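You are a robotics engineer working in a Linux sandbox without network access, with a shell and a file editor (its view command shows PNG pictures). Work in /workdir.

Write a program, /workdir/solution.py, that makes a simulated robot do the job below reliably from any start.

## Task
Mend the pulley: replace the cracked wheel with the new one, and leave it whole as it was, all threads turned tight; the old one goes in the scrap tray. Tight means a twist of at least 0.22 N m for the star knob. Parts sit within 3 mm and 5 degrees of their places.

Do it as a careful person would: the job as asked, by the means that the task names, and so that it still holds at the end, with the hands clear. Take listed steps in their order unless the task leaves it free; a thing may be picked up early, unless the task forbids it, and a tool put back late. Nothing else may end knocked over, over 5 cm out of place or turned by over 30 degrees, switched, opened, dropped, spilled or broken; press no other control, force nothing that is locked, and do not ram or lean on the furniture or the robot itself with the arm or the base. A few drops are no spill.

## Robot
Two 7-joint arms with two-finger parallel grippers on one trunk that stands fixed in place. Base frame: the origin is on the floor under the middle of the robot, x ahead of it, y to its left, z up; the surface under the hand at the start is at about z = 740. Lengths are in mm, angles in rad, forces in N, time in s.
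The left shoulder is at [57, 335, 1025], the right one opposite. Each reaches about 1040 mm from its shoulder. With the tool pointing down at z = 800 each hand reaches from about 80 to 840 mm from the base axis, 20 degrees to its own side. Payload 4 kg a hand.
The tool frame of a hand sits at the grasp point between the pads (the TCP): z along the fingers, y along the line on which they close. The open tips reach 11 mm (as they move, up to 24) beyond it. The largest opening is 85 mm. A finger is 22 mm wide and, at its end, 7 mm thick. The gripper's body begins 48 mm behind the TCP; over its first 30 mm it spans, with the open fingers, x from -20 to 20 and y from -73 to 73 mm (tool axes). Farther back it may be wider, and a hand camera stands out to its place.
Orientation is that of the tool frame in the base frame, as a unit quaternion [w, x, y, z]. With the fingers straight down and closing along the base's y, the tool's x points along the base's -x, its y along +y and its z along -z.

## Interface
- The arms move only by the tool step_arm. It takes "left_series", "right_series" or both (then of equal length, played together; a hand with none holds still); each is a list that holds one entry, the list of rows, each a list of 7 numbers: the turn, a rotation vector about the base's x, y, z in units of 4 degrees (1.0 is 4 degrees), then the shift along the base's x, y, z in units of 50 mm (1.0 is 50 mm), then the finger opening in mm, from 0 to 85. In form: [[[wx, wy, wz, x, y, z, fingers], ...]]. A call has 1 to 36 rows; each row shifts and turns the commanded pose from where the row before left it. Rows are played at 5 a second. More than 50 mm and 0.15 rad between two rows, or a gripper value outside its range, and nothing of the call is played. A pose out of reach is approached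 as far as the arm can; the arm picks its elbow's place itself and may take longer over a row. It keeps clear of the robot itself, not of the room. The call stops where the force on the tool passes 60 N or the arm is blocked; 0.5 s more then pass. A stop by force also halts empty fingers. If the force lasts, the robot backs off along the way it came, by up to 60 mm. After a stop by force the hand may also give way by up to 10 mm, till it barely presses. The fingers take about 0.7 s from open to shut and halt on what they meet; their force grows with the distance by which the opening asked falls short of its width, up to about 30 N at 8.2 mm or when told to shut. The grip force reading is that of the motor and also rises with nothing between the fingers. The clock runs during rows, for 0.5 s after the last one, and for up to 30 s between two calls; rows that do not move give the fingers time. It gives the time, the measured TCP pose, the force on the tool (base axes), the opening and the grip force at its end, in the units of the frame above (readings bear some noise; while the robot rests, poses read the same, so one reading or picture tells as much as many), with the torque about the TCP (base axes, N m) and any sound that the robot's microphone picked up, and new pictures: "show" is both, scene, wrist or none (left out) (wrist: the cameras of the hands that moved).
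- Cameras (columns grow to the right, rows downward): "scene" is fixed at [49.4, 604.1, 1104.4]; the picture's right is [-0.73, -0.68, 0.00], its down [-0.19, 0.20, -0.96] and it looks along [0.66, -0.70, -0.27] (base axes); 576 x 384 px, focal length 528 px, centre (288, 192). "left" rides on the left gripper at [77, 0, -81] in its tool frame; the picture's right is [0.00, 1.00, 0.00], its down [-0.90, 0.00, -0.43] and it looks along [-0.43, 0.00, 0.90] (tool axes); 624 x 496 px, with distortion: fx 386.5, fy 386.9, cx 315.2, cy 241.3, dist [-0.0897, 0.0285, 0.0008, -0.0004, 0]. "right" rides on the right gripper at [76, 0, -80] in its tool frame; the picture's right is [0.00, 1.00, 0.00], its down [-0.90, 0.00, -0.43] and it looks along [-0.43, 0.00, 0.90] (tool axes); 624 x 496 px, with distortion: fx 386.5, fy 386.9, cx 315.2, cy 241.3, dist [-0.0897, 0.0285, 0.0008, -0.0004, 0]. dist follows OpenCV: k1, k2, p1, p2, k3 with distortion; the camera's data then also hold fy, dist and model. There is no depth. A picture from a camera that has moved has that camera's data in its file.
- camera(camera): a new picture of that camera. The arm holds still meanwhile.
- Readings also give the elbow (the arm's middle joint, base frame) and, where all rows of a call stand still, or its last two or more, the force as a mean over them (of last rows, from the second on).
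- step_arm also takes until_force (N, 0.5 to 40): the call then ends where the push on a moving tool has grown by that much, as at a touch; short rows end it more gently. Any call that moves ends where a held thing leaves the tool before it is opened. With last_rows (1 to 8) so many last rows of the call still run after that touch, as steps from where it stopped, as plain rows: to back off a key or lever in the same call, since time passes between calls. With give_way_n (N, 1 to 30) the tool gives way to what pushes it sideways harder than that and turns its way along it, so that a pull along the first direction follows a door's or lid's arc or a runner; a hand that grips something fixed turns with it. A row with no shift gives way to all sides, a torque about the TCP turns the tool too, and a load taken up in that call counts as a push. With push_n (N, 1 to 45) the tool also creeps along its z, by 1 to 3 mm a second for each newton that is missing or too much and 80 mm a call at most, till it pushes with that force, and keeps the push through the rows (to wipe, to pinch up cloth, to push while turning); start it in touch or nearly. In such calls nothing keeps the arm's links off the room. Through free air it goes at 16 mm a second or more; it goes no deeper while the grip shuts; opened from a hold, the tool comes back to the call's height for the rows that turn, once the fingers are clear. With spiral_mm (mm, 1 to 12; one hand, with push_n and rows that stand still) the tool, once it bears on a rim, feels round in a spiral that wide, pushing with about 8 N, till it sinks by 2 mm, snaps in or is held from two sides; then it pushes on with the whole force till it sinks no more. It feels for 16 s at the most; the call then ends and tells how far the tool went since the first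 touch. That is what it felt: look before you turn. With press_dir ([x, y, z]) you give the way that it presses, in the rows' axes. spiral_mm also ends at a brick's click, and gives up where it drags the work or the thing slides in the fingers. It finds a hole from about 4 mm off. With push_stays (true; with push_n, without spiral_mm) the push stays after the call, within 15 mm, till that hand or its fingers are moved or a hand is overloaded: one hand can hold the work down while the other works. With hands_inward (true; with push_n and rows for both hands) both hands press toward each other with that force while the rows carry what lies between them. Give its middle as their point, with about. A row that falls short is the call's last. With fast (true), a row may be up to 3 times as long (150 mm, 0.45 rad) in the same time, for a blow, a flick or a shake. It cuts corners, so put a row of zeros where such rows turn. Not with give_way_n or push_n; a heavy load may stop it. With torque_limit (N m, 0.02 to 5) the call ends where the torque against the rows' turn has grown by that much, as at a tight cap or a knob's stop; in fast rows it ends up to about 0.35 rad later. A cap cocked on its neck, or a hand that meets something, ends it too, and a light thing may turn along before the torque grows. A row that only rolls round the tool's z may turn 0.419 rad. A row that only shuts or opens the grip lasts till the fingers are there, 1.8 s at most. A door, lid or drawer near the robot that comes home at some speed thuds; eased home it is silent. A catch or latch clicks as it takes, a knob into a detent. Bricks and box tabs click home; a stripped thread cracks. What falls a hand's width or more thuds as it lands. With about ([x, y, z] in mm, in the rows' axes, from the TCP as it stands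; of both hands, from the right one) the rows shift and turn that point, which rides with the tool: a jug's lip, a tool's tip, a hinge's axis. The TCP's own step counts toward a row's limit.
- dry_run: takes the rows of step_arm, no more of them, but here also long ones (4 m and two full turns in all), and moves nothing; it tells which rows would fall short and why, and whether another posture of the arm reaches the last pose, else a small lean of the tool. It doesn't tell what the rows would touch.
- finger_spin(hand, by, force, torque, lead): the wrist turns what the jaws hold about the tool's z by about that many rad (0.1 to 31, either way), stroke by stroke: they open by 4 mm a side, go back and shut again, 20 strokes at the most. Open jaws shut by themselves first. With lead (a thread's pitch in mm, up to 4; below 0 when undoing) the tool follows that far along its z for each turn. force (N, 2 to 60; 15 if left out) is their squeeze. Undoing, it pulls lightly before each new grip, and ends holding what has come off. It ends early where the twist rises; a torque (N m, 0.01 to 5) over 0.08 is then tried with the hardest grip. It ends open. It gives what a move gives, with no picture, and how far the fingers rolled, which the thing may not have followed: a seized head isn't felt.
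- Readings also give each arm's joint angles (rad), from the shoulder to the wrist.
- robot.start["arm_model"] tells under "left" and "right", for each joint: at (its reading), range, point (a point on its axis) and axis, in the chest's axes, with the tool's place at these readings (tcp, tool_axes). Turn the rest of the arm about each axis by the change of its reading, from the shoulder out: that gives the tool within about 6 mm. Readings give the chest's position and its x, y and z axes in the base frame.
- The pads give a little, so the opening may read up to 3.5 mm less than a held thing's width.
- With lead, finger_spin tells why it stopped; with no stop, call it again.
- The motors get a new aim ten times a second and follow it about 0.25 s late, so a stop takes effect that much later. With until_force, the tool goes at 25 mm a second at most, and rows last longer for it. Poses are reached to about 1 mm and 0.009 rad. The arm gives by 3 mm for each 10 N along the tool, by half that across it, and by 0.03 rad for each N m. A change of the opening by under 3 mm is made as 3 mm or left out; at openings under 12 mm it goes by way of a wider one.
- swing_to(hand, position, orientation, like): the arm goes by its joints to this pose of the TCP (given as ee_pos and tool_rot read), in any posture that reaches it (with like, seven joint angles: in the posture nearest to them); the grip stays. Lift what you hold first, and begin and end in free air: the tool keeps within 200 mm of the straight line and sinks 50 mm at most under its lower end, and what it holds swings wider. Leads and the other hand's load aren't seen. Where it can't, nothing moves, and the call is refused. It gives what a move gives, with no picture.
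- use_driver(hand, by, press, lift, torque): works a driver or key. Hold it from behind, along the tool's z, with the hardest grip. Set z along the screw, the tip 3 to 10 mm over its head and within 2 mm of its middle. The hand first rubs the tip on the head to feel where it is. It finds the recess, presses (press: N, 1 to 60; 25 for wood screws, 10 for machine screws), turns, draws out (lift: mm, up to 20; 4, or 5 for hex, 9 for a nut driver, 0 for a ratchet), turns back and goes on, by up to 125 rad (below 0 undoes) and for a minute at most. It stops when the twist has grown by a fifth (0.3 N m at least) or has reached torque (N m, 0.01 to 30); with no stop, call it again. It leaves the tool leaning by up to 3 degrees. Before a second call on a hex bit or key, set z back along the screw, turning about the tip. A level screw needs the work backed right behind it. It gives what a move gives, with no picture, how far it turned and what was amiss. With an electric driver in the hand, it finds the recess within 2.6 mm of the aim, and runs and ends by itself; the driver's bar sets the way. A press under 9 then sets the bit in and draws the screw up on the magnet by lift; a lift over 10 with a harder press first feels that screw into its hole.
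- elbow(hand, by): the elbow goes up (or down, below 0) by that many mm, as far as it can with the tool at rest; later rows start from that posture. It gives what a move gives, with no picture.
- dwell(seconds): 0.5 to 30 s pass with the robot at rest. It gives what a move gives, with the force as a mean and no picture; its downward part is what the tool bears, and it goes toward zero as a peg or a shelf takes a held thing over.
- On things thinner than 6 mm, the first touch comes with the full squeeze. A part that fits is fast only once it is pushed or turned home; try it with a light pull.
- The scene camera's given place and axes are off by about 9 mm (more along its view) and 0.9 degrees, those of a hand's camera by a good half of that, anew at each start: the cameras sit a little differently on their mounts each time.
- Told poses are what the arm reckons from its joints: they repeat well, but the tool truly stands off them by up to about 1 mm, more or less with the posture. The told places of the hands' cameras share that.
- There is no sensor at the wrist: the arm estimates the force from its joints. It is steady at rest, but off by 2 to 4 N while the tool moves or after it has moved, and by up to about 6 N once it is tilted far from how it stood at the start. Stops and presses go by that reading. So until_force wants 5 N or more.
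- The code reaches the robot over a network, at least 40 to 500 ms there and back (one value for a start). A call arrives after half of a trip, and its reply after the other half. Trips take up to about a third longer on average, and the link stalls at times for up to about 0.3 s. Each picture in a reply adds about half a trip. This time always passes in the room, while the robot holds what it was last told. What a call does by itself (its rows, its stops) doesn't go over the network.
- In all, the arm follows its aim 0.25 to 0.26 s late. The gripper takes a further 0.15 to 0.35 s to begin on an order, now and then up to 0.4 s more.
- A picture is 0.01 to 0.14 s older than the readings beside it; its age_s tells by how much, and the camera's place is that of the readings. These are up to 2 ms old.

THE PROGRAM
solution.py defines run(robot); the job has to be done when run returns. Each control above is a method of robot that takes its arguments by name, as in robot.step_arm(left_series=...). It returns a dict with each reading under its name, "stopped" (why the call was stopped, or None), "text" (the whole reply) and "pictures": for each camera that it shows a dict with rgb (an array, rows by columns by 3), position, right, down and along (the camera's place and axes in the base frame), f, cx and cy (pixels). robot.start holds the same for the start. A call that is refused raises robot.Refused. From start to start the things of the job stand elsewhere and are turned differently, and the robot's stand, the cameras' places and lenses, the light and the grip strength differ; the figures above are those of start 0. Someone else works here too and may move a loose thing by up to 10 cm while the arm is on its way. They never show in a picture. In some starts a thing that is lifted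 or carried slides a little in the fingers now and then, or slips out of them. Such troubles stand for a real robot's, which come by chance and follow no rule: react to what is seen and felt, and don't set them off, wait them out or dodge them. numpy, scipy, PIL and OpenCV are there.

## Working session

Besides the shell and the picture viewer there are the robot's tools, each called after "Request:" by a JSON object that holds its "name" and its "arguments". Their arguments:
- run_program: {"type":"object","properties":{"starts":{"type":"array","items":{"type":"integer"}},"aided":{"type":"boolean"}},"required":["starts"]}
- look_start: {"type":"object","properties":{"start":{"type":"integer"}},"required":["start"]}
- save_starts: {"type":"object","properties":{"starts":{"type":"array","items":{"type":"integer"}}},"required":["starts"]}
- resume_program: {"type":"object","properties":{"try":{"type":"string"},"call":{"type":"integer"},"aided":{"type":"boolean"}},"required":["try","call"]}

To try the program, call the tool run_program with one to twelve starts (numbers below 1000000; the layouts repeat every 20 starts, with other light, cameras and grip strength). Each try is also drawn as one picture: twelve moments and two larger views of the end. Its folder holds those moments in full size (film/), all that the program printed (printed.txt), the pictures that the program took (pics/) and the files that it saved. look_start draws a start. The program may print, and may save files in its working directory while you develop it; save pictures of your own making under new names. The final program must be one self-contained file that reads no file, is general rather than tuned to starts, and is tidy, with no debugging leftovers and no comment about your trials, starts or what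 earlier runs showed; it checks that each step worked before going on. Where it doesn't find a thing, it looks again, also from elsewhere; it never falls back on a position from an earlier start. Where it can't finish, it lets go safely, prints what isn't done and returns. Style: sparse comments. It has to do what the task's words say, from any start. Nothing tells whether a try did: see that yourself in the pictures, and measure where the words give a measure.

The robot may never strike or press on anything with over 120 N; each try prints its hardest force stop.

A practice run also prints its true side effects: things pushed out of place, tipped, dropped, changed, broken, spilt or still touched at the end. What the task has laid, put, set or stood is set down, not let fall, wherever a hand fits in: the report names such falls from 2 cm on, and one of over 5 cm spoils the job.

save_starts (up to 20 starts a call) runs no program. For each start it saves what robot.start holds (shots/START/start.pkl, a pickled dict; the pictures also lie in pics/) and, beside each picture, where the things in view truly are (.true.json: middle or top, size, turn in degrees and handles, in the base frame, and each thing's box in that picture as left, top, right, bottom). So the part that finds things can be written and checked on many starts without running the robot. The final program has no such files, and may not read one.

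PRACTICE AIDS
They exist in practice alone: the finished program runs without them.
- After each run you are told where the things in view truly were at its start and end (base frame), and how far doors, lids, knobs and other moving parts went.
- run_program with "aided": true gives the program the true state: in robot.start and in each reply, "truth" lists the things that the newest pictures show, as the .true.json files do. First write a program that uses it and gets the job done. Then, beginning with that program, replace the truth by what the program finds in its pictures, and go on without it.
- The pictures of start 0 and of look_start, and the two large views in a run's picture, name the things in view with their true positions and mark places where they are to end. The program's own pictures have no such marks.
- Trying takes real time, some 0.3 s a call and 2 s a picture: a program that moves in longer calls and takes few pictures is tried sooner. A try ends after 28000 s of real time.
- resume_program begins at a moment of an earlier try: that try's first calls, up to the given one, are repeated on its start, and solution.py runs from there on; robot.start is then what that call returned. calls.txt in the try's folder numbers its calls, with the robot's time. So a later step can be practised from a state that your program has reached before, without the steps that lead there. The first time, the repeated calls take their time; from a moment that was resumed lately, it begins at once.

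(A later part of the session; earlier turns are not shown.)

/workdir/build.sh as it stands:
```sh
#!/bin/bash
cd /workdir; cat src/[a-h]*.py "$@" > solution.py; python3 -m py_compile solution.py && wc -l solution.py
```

Request:
{"name": "run_program", "arguments": {"starts": [336,115,92,87], "aided": true}}

```text
start 336: the program ran to its end; ended at 586 s after 296 calls; force stops 0; side effects: none; picture: runs/028_start336/film.png
truly, at the start (base frame, mm): side plate middle [545.0, 40.0, 796.0], turned -90.0 degrees; hanger middle [545.0, 40.0, 824.0], turned -90.0 degrees; wheel middle [545.0, 98.0, 764.0], turned -90.0 degrees; spacer middle [545.0, 98.0, 798.0], turned -90.0 degrees; wheel middle [403.0, 172.0, 756.0], turned 77.0 degrees; spacer middle [545.0, -18.0, 798.0], turned -90.0 degrees; star knob middle [545.0, 98.0, 819.0], turned -90.0 degrees; star knob middle [545.0, -18.0, 819.0], turned -90.0 degrees; cracked wheel middle [545.0, -18.0, 764.0], turned -90.0 degrees; scrap tray top [540.0, -250.0, 744.0], turned -90.0 degrees; pulley frame middle [545.0, 40.0, 780.0], turned -90.0 degrees; leaflet middle [707.0, 117.0, 873.0], turned -89.0 degrees; scrap tray middle [540.0, -250.0, 757.0], turned -90.0 degrees; locking comb middle [460.0, 495.0, 763.0], turned 0.0 degrees
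truly, at the end (base frame, mm): side plate middle [545.0, 40.0, 796.0], turned -90.0 degrees; wheel middle [545.0, 98.0, 764.0], turned -90.0 degrees; wheel middle [403.0, 172.0, 756.0], turned 77.0 degrees; star knob middle [479.0, 226.0, 752.0], turned -83.0 degrees; star knob middle [515.0, -140.0, 752.0], turned 74.0 degrees; cracked wheel middle [545.0, -18.0, 764.0], turned -90.0 degrees; scrap tray top [540.0, -250.0, 744.0], turned -90.0 degrees; locking comb middle [460.0, 495.0, 763.0], turned 0.0 degrees; scrap tray middle [540.0, -250.0, 757.0], turned -90.0 degrees; leaflet middle [707.0, 117.0, 873.0], turned -89.0 degrees; pulley frame middle [545.0, 40.0, 780.0], turned -90.0 degrees

start 115: the program ran to its end; ended at 685 s after 300 calls; force stops 0; side effects: none; picture: runs/028_start115/film.png
truly, at the start (base frame, mm): side plate middle [695.0, -10.0, 796.0], turned -90.0 degrees; hanger middle [695.0, -10.0, 824.0], turned -90.0 degrees; wheel middle [695.0, 48.0, 764.0], turned -90.0 degrees; spacer middle [695.0, 48.0, 798.0], turned -90.0 degrees; wheel middle [758.0, 176.0, 756.0], turned 172.0 degrees; star knob middle [695.0, 48.0, 819.0], turned -90.0 degrees; star knob middle [695.0, -68.0, 819.0], turned -90.0 degrees; cracked wheel middle [695.0, -68.0, 764.0], turned -90.0 degrees; scrap tray top [690.0, -300.0, 744.0], turned -90.0 degrees; scrap tray middle [690.0, -300.0, 757.0], turned -90.0 degrees; pulley frame middle [695.0, -10.0, 780.0], turned -90.0 degrees
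truly, at the end (base frame, mm): side plate middle [695.0, -9.0, 796.0], turned -90.0 degrees; hanger middle [694.0, -9.0, 824.0], turned -90.0 degrees; wheel middle [695.0, 49.0, 764.0], turned -90.0 degrees; wheel middle [758.0, 176.0, 756.0], turned 172.0 degrees; star knob middle [620.0, 169.0, 752.0], turned -88.0 degrees; cracked wheel middle [694.0, -67.0, 764.0], turned -90.0 degrees; locking comb middle [610.0, 445.0, 763.0], turned 0.0 degrees; scrap tray middle [690.0, -300.0, 757.0], turned -90.0 degrees

start 92: the program ran to its end; ended at 585 s after 297 calls; force stops 0; side effects: none; picture: runs/028_start92/film.png
truly, at the start (base frame, mm): side plate middle [645.0, 40.0, 796.0], turned -90.0 degrees; hanger middle [645.0, 40.0, 824.0], turned -90.0 degrees; wheel middle [645.0, 98.0, 764.0], turned -90.0 degrees; spacer middle [645.0, 98.0, 798.0], turned -90.0 degrees; wheel middle [576.0, 327.0, 756.0], turned -179.0 degrees; spacer middle [645.0, -18.0, 798.0], turned -90.0 degrees; star knob middle [645.0, 98.0, 819.0], turned -90.0 degrees; star knob middle [645.0, -18.0, 819.0], turned -90.0 degrees; cracked wheel middle [645.0, -18.0, 764.0], turned -90.0 degrees; scrap tray top [640.0, -250.0, 744.0], turned -90.0 degrees; scrap tray middle [640.0, -250.0, 757.0], turned -90.0 degrees; pulley frame middle [645.0, 40.0, 780.0], turned -90.0 degrees
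truly, at the end (base frame, mm): side plate middle [646.0, 41.0, 796.0], turned -90.0 degrees; hanger middle [646.0, 41.0, 824.0], turned -90.0 degrees; wheel middle [646.0, 99.0, 764.0], turned -90.0 degrees; wheel middle [576.0, 327.0, 756.0], turned -179.0 degrees; star knob middle [565.0, 211.0, 752.0], turned -87.0 degrees; star knob middle [571.0, -142.0, 752.0], turned 91.0 degrees; locking comb middle [560.0, 495.0, 763.0], turned 0.0 degrees; scrap tray middle [640.0, -250.0, 757.0], turned -90.0 degrees

start 87: the program ran to its end; ended at 586 s after 294 calls; force stops 0; side effects: none; picture: runs/028_start87/film.png
truly, at the start (base frame, mm): side plate middle [595.0, -10.0, 796.0], turned -90.0 degrees; hanger middle [595.0, -10.0, 824.0], turned -90.0 degrees; wheel middle [595.0, 48.0, 764.0], turned -90.0 degrees; spacer middle [595.0, 48.0, 798.0], turned -90.0 degrees; wheel middle [552.0, 210.0, 756.0], turned -144.0 degrees; spacer middle [595.0, -68.0, 798.0], turned -90.0 degrees; star knob middle [595.0, 48.0, 819.0], turned -90.0 degrees; star knob middle [595.0, -68.0, 819.0], turned -90.0 degrees; cracked wheel middle [595.0, -68.0, 764.0], turned -90.0 degrees; scrap tray top [590.0, -300.0, 744.0], turned -90.0 degrees; scrap tray middle [590.0, -300.0, 757.0], turned -90.0 degrees; pulley frame middle [595.0, -10.0, 780.0], turned -90.0 degrees; locking comb middle [510.0, 445.0, 763.0], turned 0.0 degrees
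truly, at the end (base frame, mm): side plate middle [595.0, -9.0, 796.0], turned -90.0 degrees; hanger middle [595.0, -9.0, 824.0], turned -90.0 degrees; wheel middle [595.0, 49.0, 764.0], turned -90.0 degrees; spacer middle [595.0, 49.0, 798.0], turned -90.0 degrees; wheel middle [552.0, 210.0, 756.0], turned -144.0 degrees; star knob middle [486.0, 145.0, 752.0], turned -85.0 degrees; star knob middle [520.0, -190.0, 752.0], turned 174.0 degrees; cracked wheel middle [595.0, -67.0, 764.0], turned -90.0 degrees; locking comb middle [510.0, 445.0, 763.0], turned 0.0 degrees; scrap tray middle [590.0, -300.0, 757.0], turned -90.0 degrees
```

```bash
cd /workdir; grep -h -c "GOT the star knob is stuck" runs/028_*/log.txt | xargs; ./build.sh; awk 'length>120' solution.py | wc -l; grep -n -E "open\(|pickle|truth|DEV|imwrite" solution.py; grep -n "print(" solution.py; python3 -m pyflakes solution.py 2>/dev/null | head; cp solution.py solution_029.py
```

```text
4 4 4 4
1644 solution.py
0
1602:                print(f'Trying again: {trouble}.')
1617:                print(f'The hand is not clear yet: {trouble}.')
1643:        print(f'Stopped: {defeat}. Not done: ' + '; '.join(step[0] for step in steps) + '.')
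```

Request:
{"name": "run_program", "arguments": {"starts": [400,401,402,403,404,405,406,407,408,409,410,411]}}

```text
start 400: the program ran to its end; ended at 1306 s after 718 calls; force stops 0; side effects: none; picture: runs/029_start400/film.png
truly, at the start (base frame, mm): side plate middle [645.0, 90.0, 796.0], turned -90.0 degrees; hanger middle [645.0, 90.0, 824.0], turned -90.0 degrees; wheel middle [645.0, 148.0, 764.0], turned -90.0 degrees; spacer middle [645.0, 148.0, 798.0], turned -90.0 degrees; wheel middle [643.0, 301.0, 756.0], turned -154.0 degrees; spacer middle [645.0, 32.0, 798.0], turned -90.0 degrees; star knob middle [645.0, 148.0, 819.0], turned -90.0 degrees; star knob middle [645.0, 32.0, 819.0], turned -90.0 degrees; cracked wheel middle [645.0, 32.0, 764.0], turned -90.0 degrees; scrap tray top [640.0, -200.0, 744.0], turned -90.0 degrees; scrap tray middle [640.0, -200.0, 757.0], turned -90.0 degrees; pulley frame middle [645.0, 90.0, 780.0], turned -90.0 degrees
truly, at the end (base frame, mm): side plate middle [645.0, 90.0, 796.0], turned -91.0 degrees; hanger middle [645.0, 90.0, 824.0], turned -91.0 degrees; wheel middle [645.0, 148.0, 764.0], turned -91.0 degrees; spacer middle [646.0, 148.0, 798.0], turned -91.0 degrees; wheel middle [645.0, 32.0, 764.0], turned -154.0 degrees; spacer middle [644.0, 32.0, 798.0], turned -76.0 degrees; star knob middle [645.0, 148.0, 819.0], turned 156.0 degrees; star knob middle [644.0, 32.0, 818.0], turned 179.0 degrees; cracked wheel middle [640.0, -199.0, 760.0], turned -104.0 degrees; scrap tray top [640.0, -200.0, 744.0], turned -90.0 degrees; locking comb middle [560.0, 545.0, 763.0], turned 0.0 degrees; scrap tray middle [640.0, -200.0, 757.0], turned -90.0 degrees

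start 401: the program ran to its end; ended at 1681 s after 867 calls; force stops 0; side effects: none; picture: runs/029_start401/film.png
truly, at the start (base frame, mm): side plate middle [695.0, 140.0, 796.0], turned -90.0 degrees; hanger middle [695.0, 140.0, 824.0], turned -90.0 degrees; wheel middle [695.0, 198.0, 764.0], turned -90.0 degrees; wheel middle [755.0, 421.0, 756.0], turned 42.0 degrees; spacer middle [695.0, 82.0, 798.0], turned -90.0 degrees; star knob middle [695.0, 198.0, 819.0], turned -90.0 degrees; star knob middle [695.0, 82.0, 819.0], turned -90.0 degrees; cracked wheel middle [695.0, 82.0, 764.0], turned -90.0 degrees; scrap tray top [690.0, -150.0, 744.0], turned -90.0 degrees; locking comb middle [610.0, 595.0, 763.0], turned 0.0 degrees; scrap tray middle [690.0, -150.0, 757.0], turned -90.0 degrees; pulley frame middle [695.0, 140.0, 780.0], turned -90.0 degrees
truly, at the end (base frame, mm): side plate middle [695.0, 140.0, 796.0], turned -90.0 degrees; hanger middle [695.0, 140.0, 824.0], turned -90.0 degrees; wheel middle [695.0, 199.0, 764.0], turned -90.0 degrees; wheel middle [695.0, 83.0, 764.0], turned 42.0 degrees; star knob middle [695.0, 199.0, 819.0], turned -108.0 degrees; star knob middle [694.0, 83.0, 818.0], turned -152.0 degrees; cracked wheel middle [690.0, -152.0, 760.0], turned -25.0 degrees; scrap tray top [690.0, -150.0, 744.0], turned -90.0 degrees
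Trying again: the hanger slipped out of the fingers.
Trying again: the thrust ring slipped out of the fingers.
Trying again: the left arm was stopped: stopped in row 1 (left hand): the held thing left the tool; the commanded pose is now the measured one.
Trying again: the new wheel slipped out of the fingers.

start 402: the program ran to its end; ended at 1363 s after 772 calls; force stops 0; side effects: none; picture: runs/029_start402/film.png
truly, at the start (base frame, mm): side plate middle [545.0, 40.0, 796.0], turned -90.0 degrees; hanger middle [545.0, 40.0, 824.0], turned -90.0 degrees; wheel middle [545.0, 98.0, 764.0], turned -90.0 degrees; spacer middle [545.0, 98.0, 798.0], turned -90.0 degrees; wheel middle [615.0, 339.0, 756.0], turned -117.0 degrees; spacer middle [545.0, -18.0, 798.0], turned -90.0 degrees; star knob middle [545.0, 98.0, 819.0], turned -90.0 degrees; star knob middle [545.0, -18.0, 819.0], turned -90.0 degrees; cracked wheel middle [545.0, -18.0, 764.0], turned -90.0 degrees; scrap tray top [540.0, -250.0, 744.0], turned -90.0 degrees; scrap tray middle [540.0, -250.0, 757.0], turned -90.0 degrees; pulley frame middle [545.0, 40.0, 780.0], turned -90.0 degrees; locking comb middle [460.0, 495.0, 763.0], turned 0.0 degrees
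truly, at the end (base frame, mm): side plate middle [545.0, 41.0, 796.0], turned -90.0 degrees; hanger middle [545.0, 40.0, 824.0], turned -90.0 degrees; wheel middle [545.0, 99.0, 764.0], turned -90.0 degrees; wheel middle [544.0, -17.0, 764.0], turned -121.0 degrees; star knob middle [545.0, 99.0, 819.0], turned -128.0 degrees; star knob middle [544.0, -17.0, 818.0], turned 124.0 degrees; cracked wheel middle [541.0, -251.0, 760.0], turned -86.0 degrees; scrap tray top [540.0, -250.0, 744.0], turned -90.0 degrees; locking comb middle [460.0, 495.0, 763.0], turned 0.0 degrees; scrap tray middle [540.0, -250.0, 757.0], turned -90.0 degrees; pulley frame middle [545.0, 41.0, 780.0], turned -90.0 degrees
Trying again: the thrust ring slipped out of the fingers.
Trying again: the side plate slipped out of the fingers.

start 403: the program ran to its end; ended at 1378 s after 745 calls; force stops 0; side effects: none; picture: runs/029_start403/film.png
truly, at the start (base frame, mm): side plate middle [645.0, 90.0, 796.0], turned -90.0 degrees; hanger middle [645.0, 90.0, 824.0], turned -90.0 degrees; wheel middle [645.0, 148.0, 764.0], turned -90.0 degrees; spacer middle [645.0, 148.0, 798.0], turned -90.0 degrees; wheel middle [650.0, 297.0, 756.0], turned -171.0 degrees; spacer middle [645.0, 32.0, 798.0], turned -90.0 degrees; star knob middle [645.0, 148.0, 819.0], turned -90.0 degrees; star knob middle [645.0, 32.0, 819.0], turned -90.0 degrees; cracked wheel middle [645.0, 32.0, 764.0], turned -90.0 degrees; scrap tray top [640.0, -200.0, 744.0], turned -90.0 degrees; pulley frame middle [645.0, 90.0, 780.0], turned -90.0 degrees; scrap tray middle [640.0, -200.0, 757.0], turned -90.0 degrees; locking comb middle [560.0, 545.0, 763.0], turned 0.0 degrees
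truly, at the end (base frame, mm): side plate middle [645.0, 90.0, 796.0], turned -90.0 degrees; hanger middle [645.0, 90.0, 824.0], turned -90.0 degrees; wheel middle [645.0, 149.0, 764.0], turned -90.0 degrees; wheel middle [645.0, 32.0, 764.0], turned -160.0 degrees; star knob middle [645.0, 148.0, 819.0], turned -139.0 degrees; star knob middle [644.0, 32.0, 818.0], turned -166.0 degrees; cracked wheel middle [641.0, -200.0, 760.0], turned -87.0 degrees; scrap tray top [640.0, -200.0, 744.0], turned -90.0 degrees; locking comb middle [560.0, 545.0, 763.0], turned 0.0 degrees; scrap tray middle [640.0, -200.0, 757.0], turned -90.0 degrees

start 404: the program ran to its end; ended at 1366 s after 714 calls; force stops 0; side effects: none; picture: runs/029_start404/film.png
truly, at the start (base frame, mm): side plate middle [595.0, 40.0, 796.0], turned -90.0 degrees; hanger middle [595.0, 40.0, 824.0], turned -90.0 degrees; wheel middle [595.0, 98.0, 764.0], turned -90.0 degrees; spacer middle [595.0, 98.0, 798.0], turned -90.0 degrees; wheel middle [565.0, 264.0, 756.0], turned -18.0 degrees; spacer middle [595.0, -18.0, 798.0], turned -90.0 degrees; star knob middle [595.0, 98.0, 819.0], turned -90.0 degrees; star knob middle [595.0, -18.0, 819.0], turned -90.0 degrees; cracked wheel middle [595.0, -18.0, 764.0], turned -90.0 degrees; scrap tray top [590.0, -250.0, 744.0], turned -90.0 degrees; pulley frame middle [595.0, 40.0, 780.0], turned -90.0 degrees; locking comb middle [510.0, 495.0, 763.0], turned 0.0 degrees; leaflet middle [801.0, 107.0, 873.0], turned -92.0 degrees; scrap tray middle [590.0, -250.0, 757.0], turned -90.0 degrees
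truly, at the end (base frame, mm): side plate middle [595.0, 40.0, 796.0], turned -91.0 degrees; hanger middle [595.0, 40.0, 824.0], turned -90.0 degrees; wheel middle [595.0, 99.0, 764.0], turned -90.0 degrees; spacer middle [596.0, 98.0, 798.0], turned -93.0 degrees; wheel middle [595.0, -17.0, 764.0], turned -7.0 degrees; star knob middle [595.0, 99.0, 819.0], turned -116.0 degrees; star knob middle [594.0, -17.0, 818.0], turned 106.0 degrees; cracked wheel middle [590.0, -250.0, 760.0], turned -90.0 degrees; scrap tray top [590.0, -250.0, 744.0], turned -90.0 degrees; locking comb middle [510.0, 495.0, 763.0], turned 0.0 degrees; scrap tray middle [590.0, -250.0, 757.0], turned -90.0 degrees

start 405: the program ran to its end; ended at 1630 s after 841 calls; force stops 0; side effects: none; picture: runs/029_start405/film.png
truly, at the start (base frame, mm): side plate middle [645.0, 90.0, 796.0], turned -90.0 degrees; hanger middle [645.0, 90.0, 824.0], turned -90.0 degrees; wheel middle [645.0, 148.0, 764.0], turned -90.0 degrees; spacer middle [645.0, 148.0, 798.0], turned -90.0 degrees; wheel middle [636.0, 341.0, 756.0], turned -42.0 degrees; spacer middle [645.0, 32.0, 798.0], turned -90.0 degrees; star knob middle [645.0, 148.0, 819.0], turned -90.0 degrees; star knob middle [645.0, 32.0, 819.0], turned -90.0 degrees; cracked wheel middle [645.0, 32.0, 764.0], turned -90.0 degrees; scrap tray top [640.0, -200.0, 744.0], turned -90.0 degrees; scrap tray middle [640.0, -200.0, 757.0], turned -90.0 degrees; pulley frame middle [645.0, 90.0, 780.0], turned -90.0 degrees
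truly, at the end (base frame, mm): side plate middle [645.0, 91.0, 796.0], turned -90.0 degrees; hanger middle [645.0, 91.0, 824.0], turned -90.0 degrees; wheel middle [645.0, 149.0, 764.0], turned -91.0 degrees; wheel middle [645.0, 32.0, 764.0], turned -45.0 degrees; star knob middle [645.0, 149.0, 819.0], turned -125.0 degrees; star knob middle [644.0, 33.0, 818.0], turned -167.0 degrees; cracked wheel middle [641.0, -200.0, 760.0], turned -87.0 degrees; scrap tray top [640.0, -200.0, 744.0], turned -90.0 degrees; locking comb middle [560.0, 545.0, 763.0], turned 0.0 degrees; scrap tray middle [640.0, -200.0, 757.0], turned -90.0 degrees
Trying again: the fingers did not close on the part.
Trying again: the side plate slipped out of the fingers.

start 406: the program ran to its end; ended at 1352 s after 702 calls; force stops 0; side effects: none; picture: runs/029_start406/film.png
truly, at the start (base frame, mm): side plate middle [595.0, 90.0, 796.0], turned -90.0 degrees; hanger middle [595.0, 90.0, 824.0], turned -90.0 degrees; wheel middle [595.0, 148.0, 764.0], turned -90.0 degrees; spacer middle [595.0, 148.0, 798.0], turned -90.0 degrees; wheel middle [624.0, 401.0, 756.0], turned -134.0 degrees; spacer middle [595.0, 32.0, 798.0], turned -90.0 degrees; star knob middle [595.0, 148.0, 819.0], turned -90.0 degrees; star knob middle [595.0, 32.0, 819.0], turned -90.0 degrees; cracked wheel middle [595.0, 32.0, 764.0], turned -90.0 degrees; scrap tray top [590.0, -200.0, 744.0], turned -90.0 degrees; pulley frame middle [595.0, 90.0, 780.0], turned -90.0 degrees; scrap tray middle [590.0, -200.0, 757.0], turned -90.0 degrees; leaflet middle [862.0, 174.0, 873.0], turned -76.0 degrees; locking comb middle [510.0, 545.0, 763.0], turned 0.0 degrees
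truly, at the end (base frame, mm): side plate middle [595.0, 91.0, 796.0], turned -90.0 degrees; hanger middle [595.0, 90.0, 824.0], turned -90.0 degrees; wheel middle [595.0, 149.0, 764.0], turned -90.0 degrees; spacer middle [595.0, 148.0, 798.0], turned -116.0 degrees; wheel middle [594.0, 33.0, 764.0], turned -137.0 degrees; spacer middle [595.0, 33.0, 798.0], turned -76.0 degrees; star knob middle [595.0, 149.0, 819.0], turned -138.0 degrees; star knob middle [594.0, 33.0, 818.0], turned 107.0 degrees; cracked wheel middle [591.0, -200.0, 760.0], turned -88.0 degrees; scrap tray top [590.0, -200.0, 744.0], turned -90.0 degrees; locking comb middle [510.0, 545.0, 763.0], turned 0.0 degrees; scrap tray middle [590.0, -200.0, 757.0], turned -90.0 degrees; pulley frame middle [595.0, 91.0, 780.0], turned -90.0 degrees

start 407: the program ran to its end; ended at 1471 s after 720 calls; force stops 0; side effects: none; picture: runs/029_start407/film.png
truly, at the start (base frame, mm): side plate middle [595.0, -10.0, 796.0], turned -90.0 degrees; hanger middle [595.0, -10.0, 824.0], turned -90.0 degrees; wheel middle [595.0, 48.0, 764.0], turned -90.0 degrees; spacer middle [595.0, 48.0, 798.0], turned -90.0 degrees; wheel middle [552.0, 210.0, 756.0], turned -144.0 degrees; spacer middle [595.0, -68.0, 798.0], turned -90.0 degrees; star knob middle [595.0, 48.0, 819.0], turned -90.0 degrees; star knob middle [595.0, -68.0, 819.0], turned -90.0 degrees; cracked wheel middle [595.0, -68.0, 764.0], turned -90.0 degrees; scrap tray top [590.0, -300.0, 744.0], turned -90.0 degrees; pulley frame middle [595.0, -10.0, 780.0], turned -90.0 degrees; scrap tray middle [590.0, -300.0, 757.0], turned -90.0 degrees; leaflet middle [849.0, 76.0, 873.0], turned -93.0 degrees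; locking comb middle [510.0, 445.0, 763.0], turned 0.0 degrees
truly, at the end (base frame, mm): side plate middle [595.0, -10.0, 796.0], turned -91.0 degrees; hanger middle [595.0, -9.0, 824.0], turned -90.0 degrees; wheel middle [595.0, 48.0, 764.0], turned -91.0 degrees; thrust ring middle [595.0, 48.0, 784.0], turned -91.0 degrees; spacer middle [596.0, 49.0, 798.0], turned -90.0 degrees; wheel middle [594.0, -68.0, 764.0], turned -164.0 degrees; thrust ring middle [594.0, -67.0, 784.0], turned -87.0 degrees; star knob middle [595.0, 48.0, 819.0], turned -130.0 degrees; cracked wheel middle [591.0, -300.0, 760.0], turned -90.0 degrees; scrap tray top [590.0, -300.0, 744.0], turned -90.0 degrees; locking comb middle [510.0, 445.0, 763.0], turned 0.0 degrees; scrap tray middle [590.0, -300.0, 757.0], turned -90.0 degrees; axle middle [403.0, 694.0, 754.0], turned -90.0 degrees; axle middle [443.0, 694.0, 754.0], turned -90.0 degrees; axle middle [483.0, 694.0, 754.0], turned -90.0 degrees

start 408: the program ran to its end; ended at 1315 s after 711 calls; force stops 0; side effects: none; picture: runs/029_start408/film.png
truly, at the start (base frame, mm): side plate middle [695.0, 140.0, 796.0], turned -90.0 degrees; hanger middle [695.0, 140.0, 824.0], turned -90.0 degrees; wheel middle [695.0, 198.0, 764.0], turned -90.0 degrees; spacer middle [695.0, 198.0, 798.0], turned -90.0 degrees; wheel middle [673.0, 397.0, 756.0], turned 106.0 degrees; spacer middle [695.0, 82.0, 798.0], turned -90.0 degrees; star knob middle [695.0, 198.0, 819.0], turned -90.0 degrees; star knob middle [695.0, 82.0, 819.0], turned -90.0 degrees; cracked wheel middle [695.0, 82.0, 764.0], turned -90.0 degrees; scrap tray top [690.0, -150.0, 744.0], turned -90.0 degrees; scrap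 tray middle [690.0, -150.0, 757.0], turned -90.0 degrees; pulley frame middle [695.0, 140.0, 780.0], turned -90.0 degrees
truly, at the end (base frame, mm): side plate middle [695.0, 140.0, 796.0], turned -90.0 degrees; hanger middle [695.0, 140.0, 824.0], turned -90.0 degrees; wheel middle [695.0, 199.0, 764.0], turned -90.0 degrees; wheel middle [695.0, 83.0, 764.0], turned 118.0 degrees; star knob middle [695.0, 199.0, 819.0], turned -144.0 degrees; star knob middle [694.0, 83.0, 818.0], turned -153.0 degrees; cracked wheel middle [692.0, -150.0, 760.0], turned -117.0 degrees; scrap tray top [690.0, -150.0, 744.0], turned -90.0 degrees; locking comb middle [610.0, 595.0, 763.0], turned 0.0 degrees

start 409: the program ran to its end; ended at 1561 s after 715 calls; force stops 0; side effects: none; picture: runs/029_start409/film.png
truly, at the start (base frame, mm): side plate middle [595.0, 40.0, 796.0], turned -90.0 degrees; hanger middle [595.0, 40.0, 824.0], turned -90.0 degrees; wheel middle [595.0, 98.0, 764.0], turned -90.0 degrees; spacer middle [595.0, 98.0, 798.0], turned -90.0 degrees; wheel middle [672.0, 305.0, 756.0], turned -81.0 degrees; spacer middle [595.0, -18.0, 798.0], turned -90.0 degrees; star knob middle [595.0, 98.0, 819.0], turned -90.0 degrees; star knob middle [595.0, -18.0, 819.0], turned -90.0 degrees; cracked wheel middle [595.0, -18.0, 764.0], turned -90.0 degrees; scrap tray top [590.0, -250.0, 744.0], turned -90.0 degrees; locking comb middle [510.0, 495.0, 763.0], turned 0.0 degrees; pulley frame middle [595.0, 40.0, 780.0], turned -90.0 degrees; scrap tray middle [590.0, -250.0, 757.0], turned -90.0 degrees
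truly, at the end (base frame, mm): side plate middle [594.0, 40.0, 796.0], turned -90.0 degrees; hanger middle [595.0, 40.0, 824.0], turned -90.0 degrees; wheel middle [595.0, 98.0, 764.0], turned -90.0 degrees; spacer middle [596.0, 98.0, 798.0], turned -92.0 degrees; wheel middle [594.0, -18.0, 764.0], turned -84.0 degrees; spacer middle [594.0, -17.0, 798.0], turned -105.0 degrees; star knob middle [595.0, 98.0, 819.0], turned -113.0 degrees; star knob middle [594.0, -18.0, 818.0], turned 108.0 degrees; cracked wheel middle [591.0, -250.0, 760.0], turned -90.0 degrees; scrap tray top [590.0, -250.0, 744.0], turned -90.0 degrees; locking comb middle [510.0, 495.0, 763.0], turned 0.0 degrees; scrap tray middle [590.0, -250.0, 757.0], turned -90.0 degrees

start 410: the program ran to its end; ended at 1272 s after 707 calls; force stops 0; side effects: none; picture: runs/029_start410/film.png
truly, at the start (base frame, mm): side plate middle [595.0, 40.0, 796.0], turned -90.0 degrees; hanger middle [595.0, 40.0, 824.0], turned -90.0 degrees; wheel middle [595.0, 98.0, 764.0], turned -90.0 degrees; spacer middle [595.0, 98.0, 798.0], turned -90.0 degrees; wheel middle [563.0, 280.0, 756.0], turned 5.0 degrees; spacer middle [595.0, -18.0, 798.0], turned -90.0 degrees; star knob middle [595.0, 98.0, 819.0], turned -90.0 degrees; star knob middle [595.0, -18.0, 819.0], turned -90.0 degrees; cracked wheel middle [595.0, -18.0, 764.0], turned -90.0 degrees; scrap tray top [590.0, -250.0, 744.0], turned -90.0 degrees; scrap tray middle [590.0, -250.0, 757.0], turned -90.0 degrees; pulley frame middle [595.0, 40.0, 780.0], turned -90.0 degrees; locking comb middle [510.0, 495.0, 763.0], turned 0.0 degrees; leaflet middle [822.0, 63.0, 873.0], turned -106.0 degrees
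truly, at the end (base frame, mm): side plate middle [595.0, 40.0, 796.0], turned -90.0 degrees; hanger middle [595.0, 41.0, 824.0], turned -90.0 degrees; wheel middle [595.0, 99.0, 764.0], turned -90.0 degrees; wheel middle [594.0, -18.0, 764.0], turned 17.0 degrees; star knob middle [595.0, 99.0, 819.0], turned -99.0 degrees; star knob middle [594.0, -17.0, 818.0], turned 102.0 degrees; cracked wheel middle [589.0, -250.0, 760.0], turned -88.0 degrees; scrap tray top [590.0, -250.0, 744.0], turned -90.0 degrees; locking comb middle [510.0, 495.0, 763.0], turned 0.0 degrees; scrap tray middle [590.0, -250.0, 757.0], turned -90.0 degrees

start 411: the program ran to its end; ended at 1451 s after 771 calls; force stops 0; side effects: none; picture: runs/029_start411/film.png
truly, at the start (base frame, mm): side plate middle [695.0, 140.0, 796.0], turned -90.0 degrees; hanger middle [695.0, 140.0, 824.0], turned -90.0 degrees; wheel middle [695.0, 198.0, 764.0], turned -90.0 degrees; spacer middle [695.0, 198.0, 798.0], turned -90.0 degrees; wheel middle [874.0, 371.0, 756.0], turned -82.0 degrees; spacer middle [695.0, 82.0, 798.0], turned -90.0 degrees; star knob middle [695.0, 198.0, 819.0], turned -90.0 degrees; star knob middle [695.0, 82.0, 819.0], turned -90.0 degrees; cracked wheel middle [695.0, 82.0, 764.0], turned -90.0 degrees; scrap tray top [690.0, -150.0, 744.0], turned -90.0 degrees; pulley frame middle [695.0, 140.0, 780.0], turned -90.0 degrees; scrap tray middle [690.0, -150.0, 757.0], turned -90.0 degrees; locking comb middle [610.0, 595.0, 763.0], turned 0.0 degrees
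truly, at the end (base frame, mm): side plate middle [695.0, 140.0, 796.0], turned -90.0 degrees; hanger middle [695.0, 140.0, 824.0], turned -90.0 degrees; wheel middle [695.0, 198.0, 764.0], turned -90.0 degrees; wheel middle [694.0, 82.0, 764.0], turned -45.0 degrees; star knob middle [695.0, 198.0, 819.0], turned 154.0 degrees; star knob middle [694.0, 82.0, 818.0], turned 115.0 degrees; cracked wheel middle [691.0, -151.0, 760.0], turned -113.0 degrees; scrap tray top [690.0, -150.0, 744.0], turned -90.0 degrees; locking comb middle [610.0, 595.0, 763.0], turned 0.0 degrees
```

View /workdir/runs/029_start407/film.png

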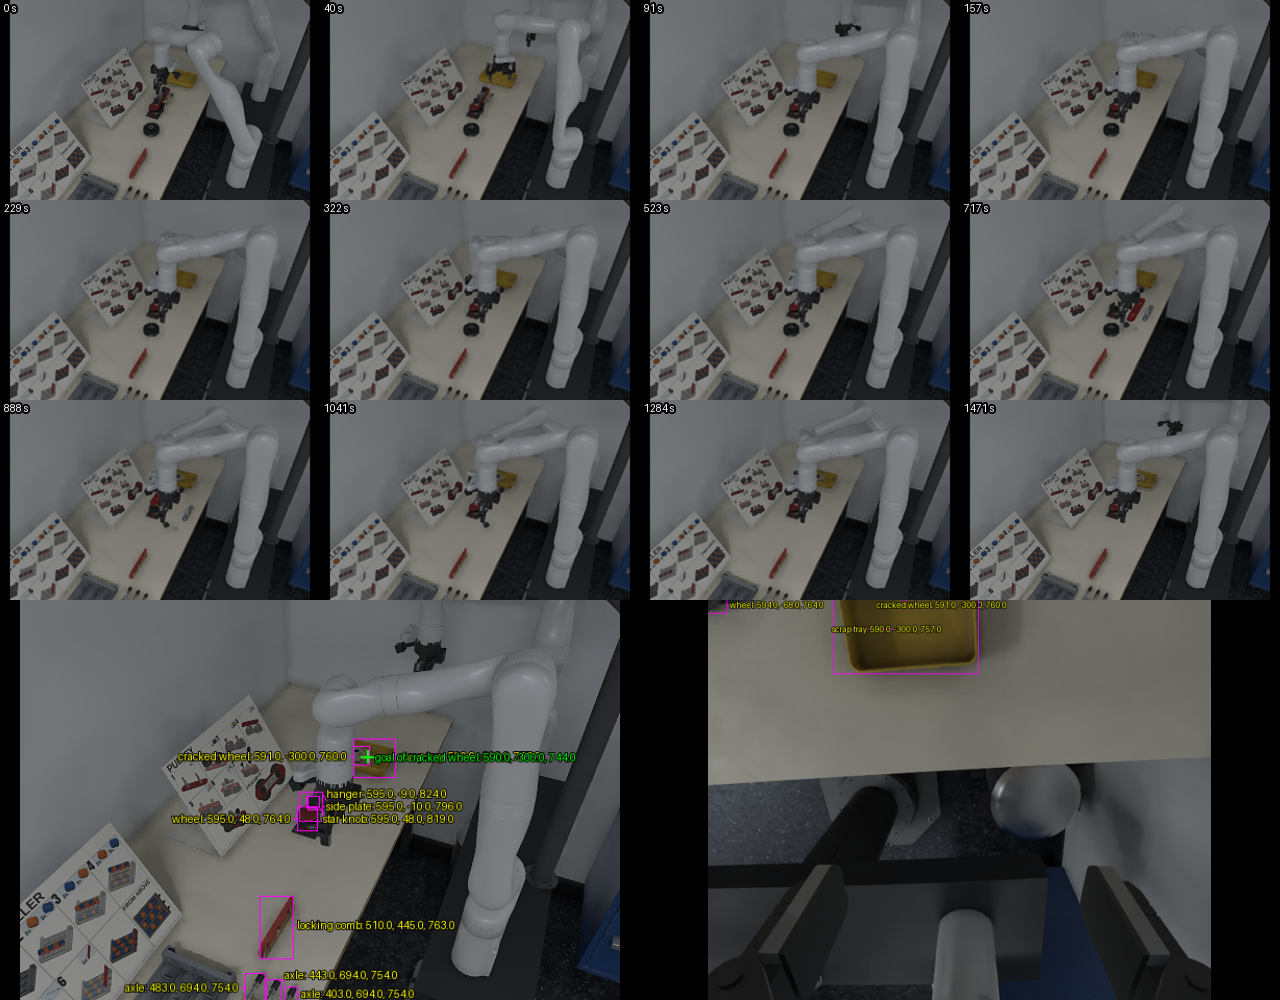

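```bash
cd /workdir; ls runs/029_start401 runs/029_start401/film; ls runs/029_start401/pics | wc -l; grep -n "left the tool" runs/029_start401/calls.txt | cut -c1-250; sed -n 1,5p runs/029_start401/calls.txt | cut -c1-200
```

```text
runs/029_start401:
calls.txt
film
film.png
pics
printed.txt
solution.py

runs/029_start401/film:
00_0s.png
01_44s.png
02_81s.png
03_145s.png
04_253s.png
05_397s.png
06_568s.png
07_796s.png
08_983s.png
09_1214s.png
10_1426s.png
11_1681s.png
372
1 5.8 s step_arm
2 13.7 s step_arm
3 16.9 s step_arm
4 17.8 s step_arm
5 18.9 s dwell
```

```bash
cd /workdir; cat > dev_last.py <<'E'
import glob,sys,cv2,numpy as np
rows=[]
for d in sorted(glob.glob(f'runs/{sys.argv[1]}_*')):
    fs=sorted(glob.glob(d+'/pics/*.png'),key=lambda f:int(f.split('/')[-1].split('_')[0]))
    ims=[]
    for f in (fs[-2],fs[-1]):
        im=cv2.imread(f).astype('f'); im=np.clip(im/np.percentile(im,95),0,1)**.7*255
        im=cv2.resize(im.astype('u1'),(250,198),interpolation=cv2.INTER_AREA); cv2.putText(im,d[-3:],(3,14),0,.5,(0,255,255),1); ims.append(im)
    rows.append(np.hstack(ims))
while len(rows)%3: rows.append(rows[0]*0)
cv2.imwrite('view/a.png',np.vstack([np.hstack(rows[i:i+3]) for i in range(0,len(rows),3)]))
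E
python3 dev_last.py 029
```

```text
(no output)
```

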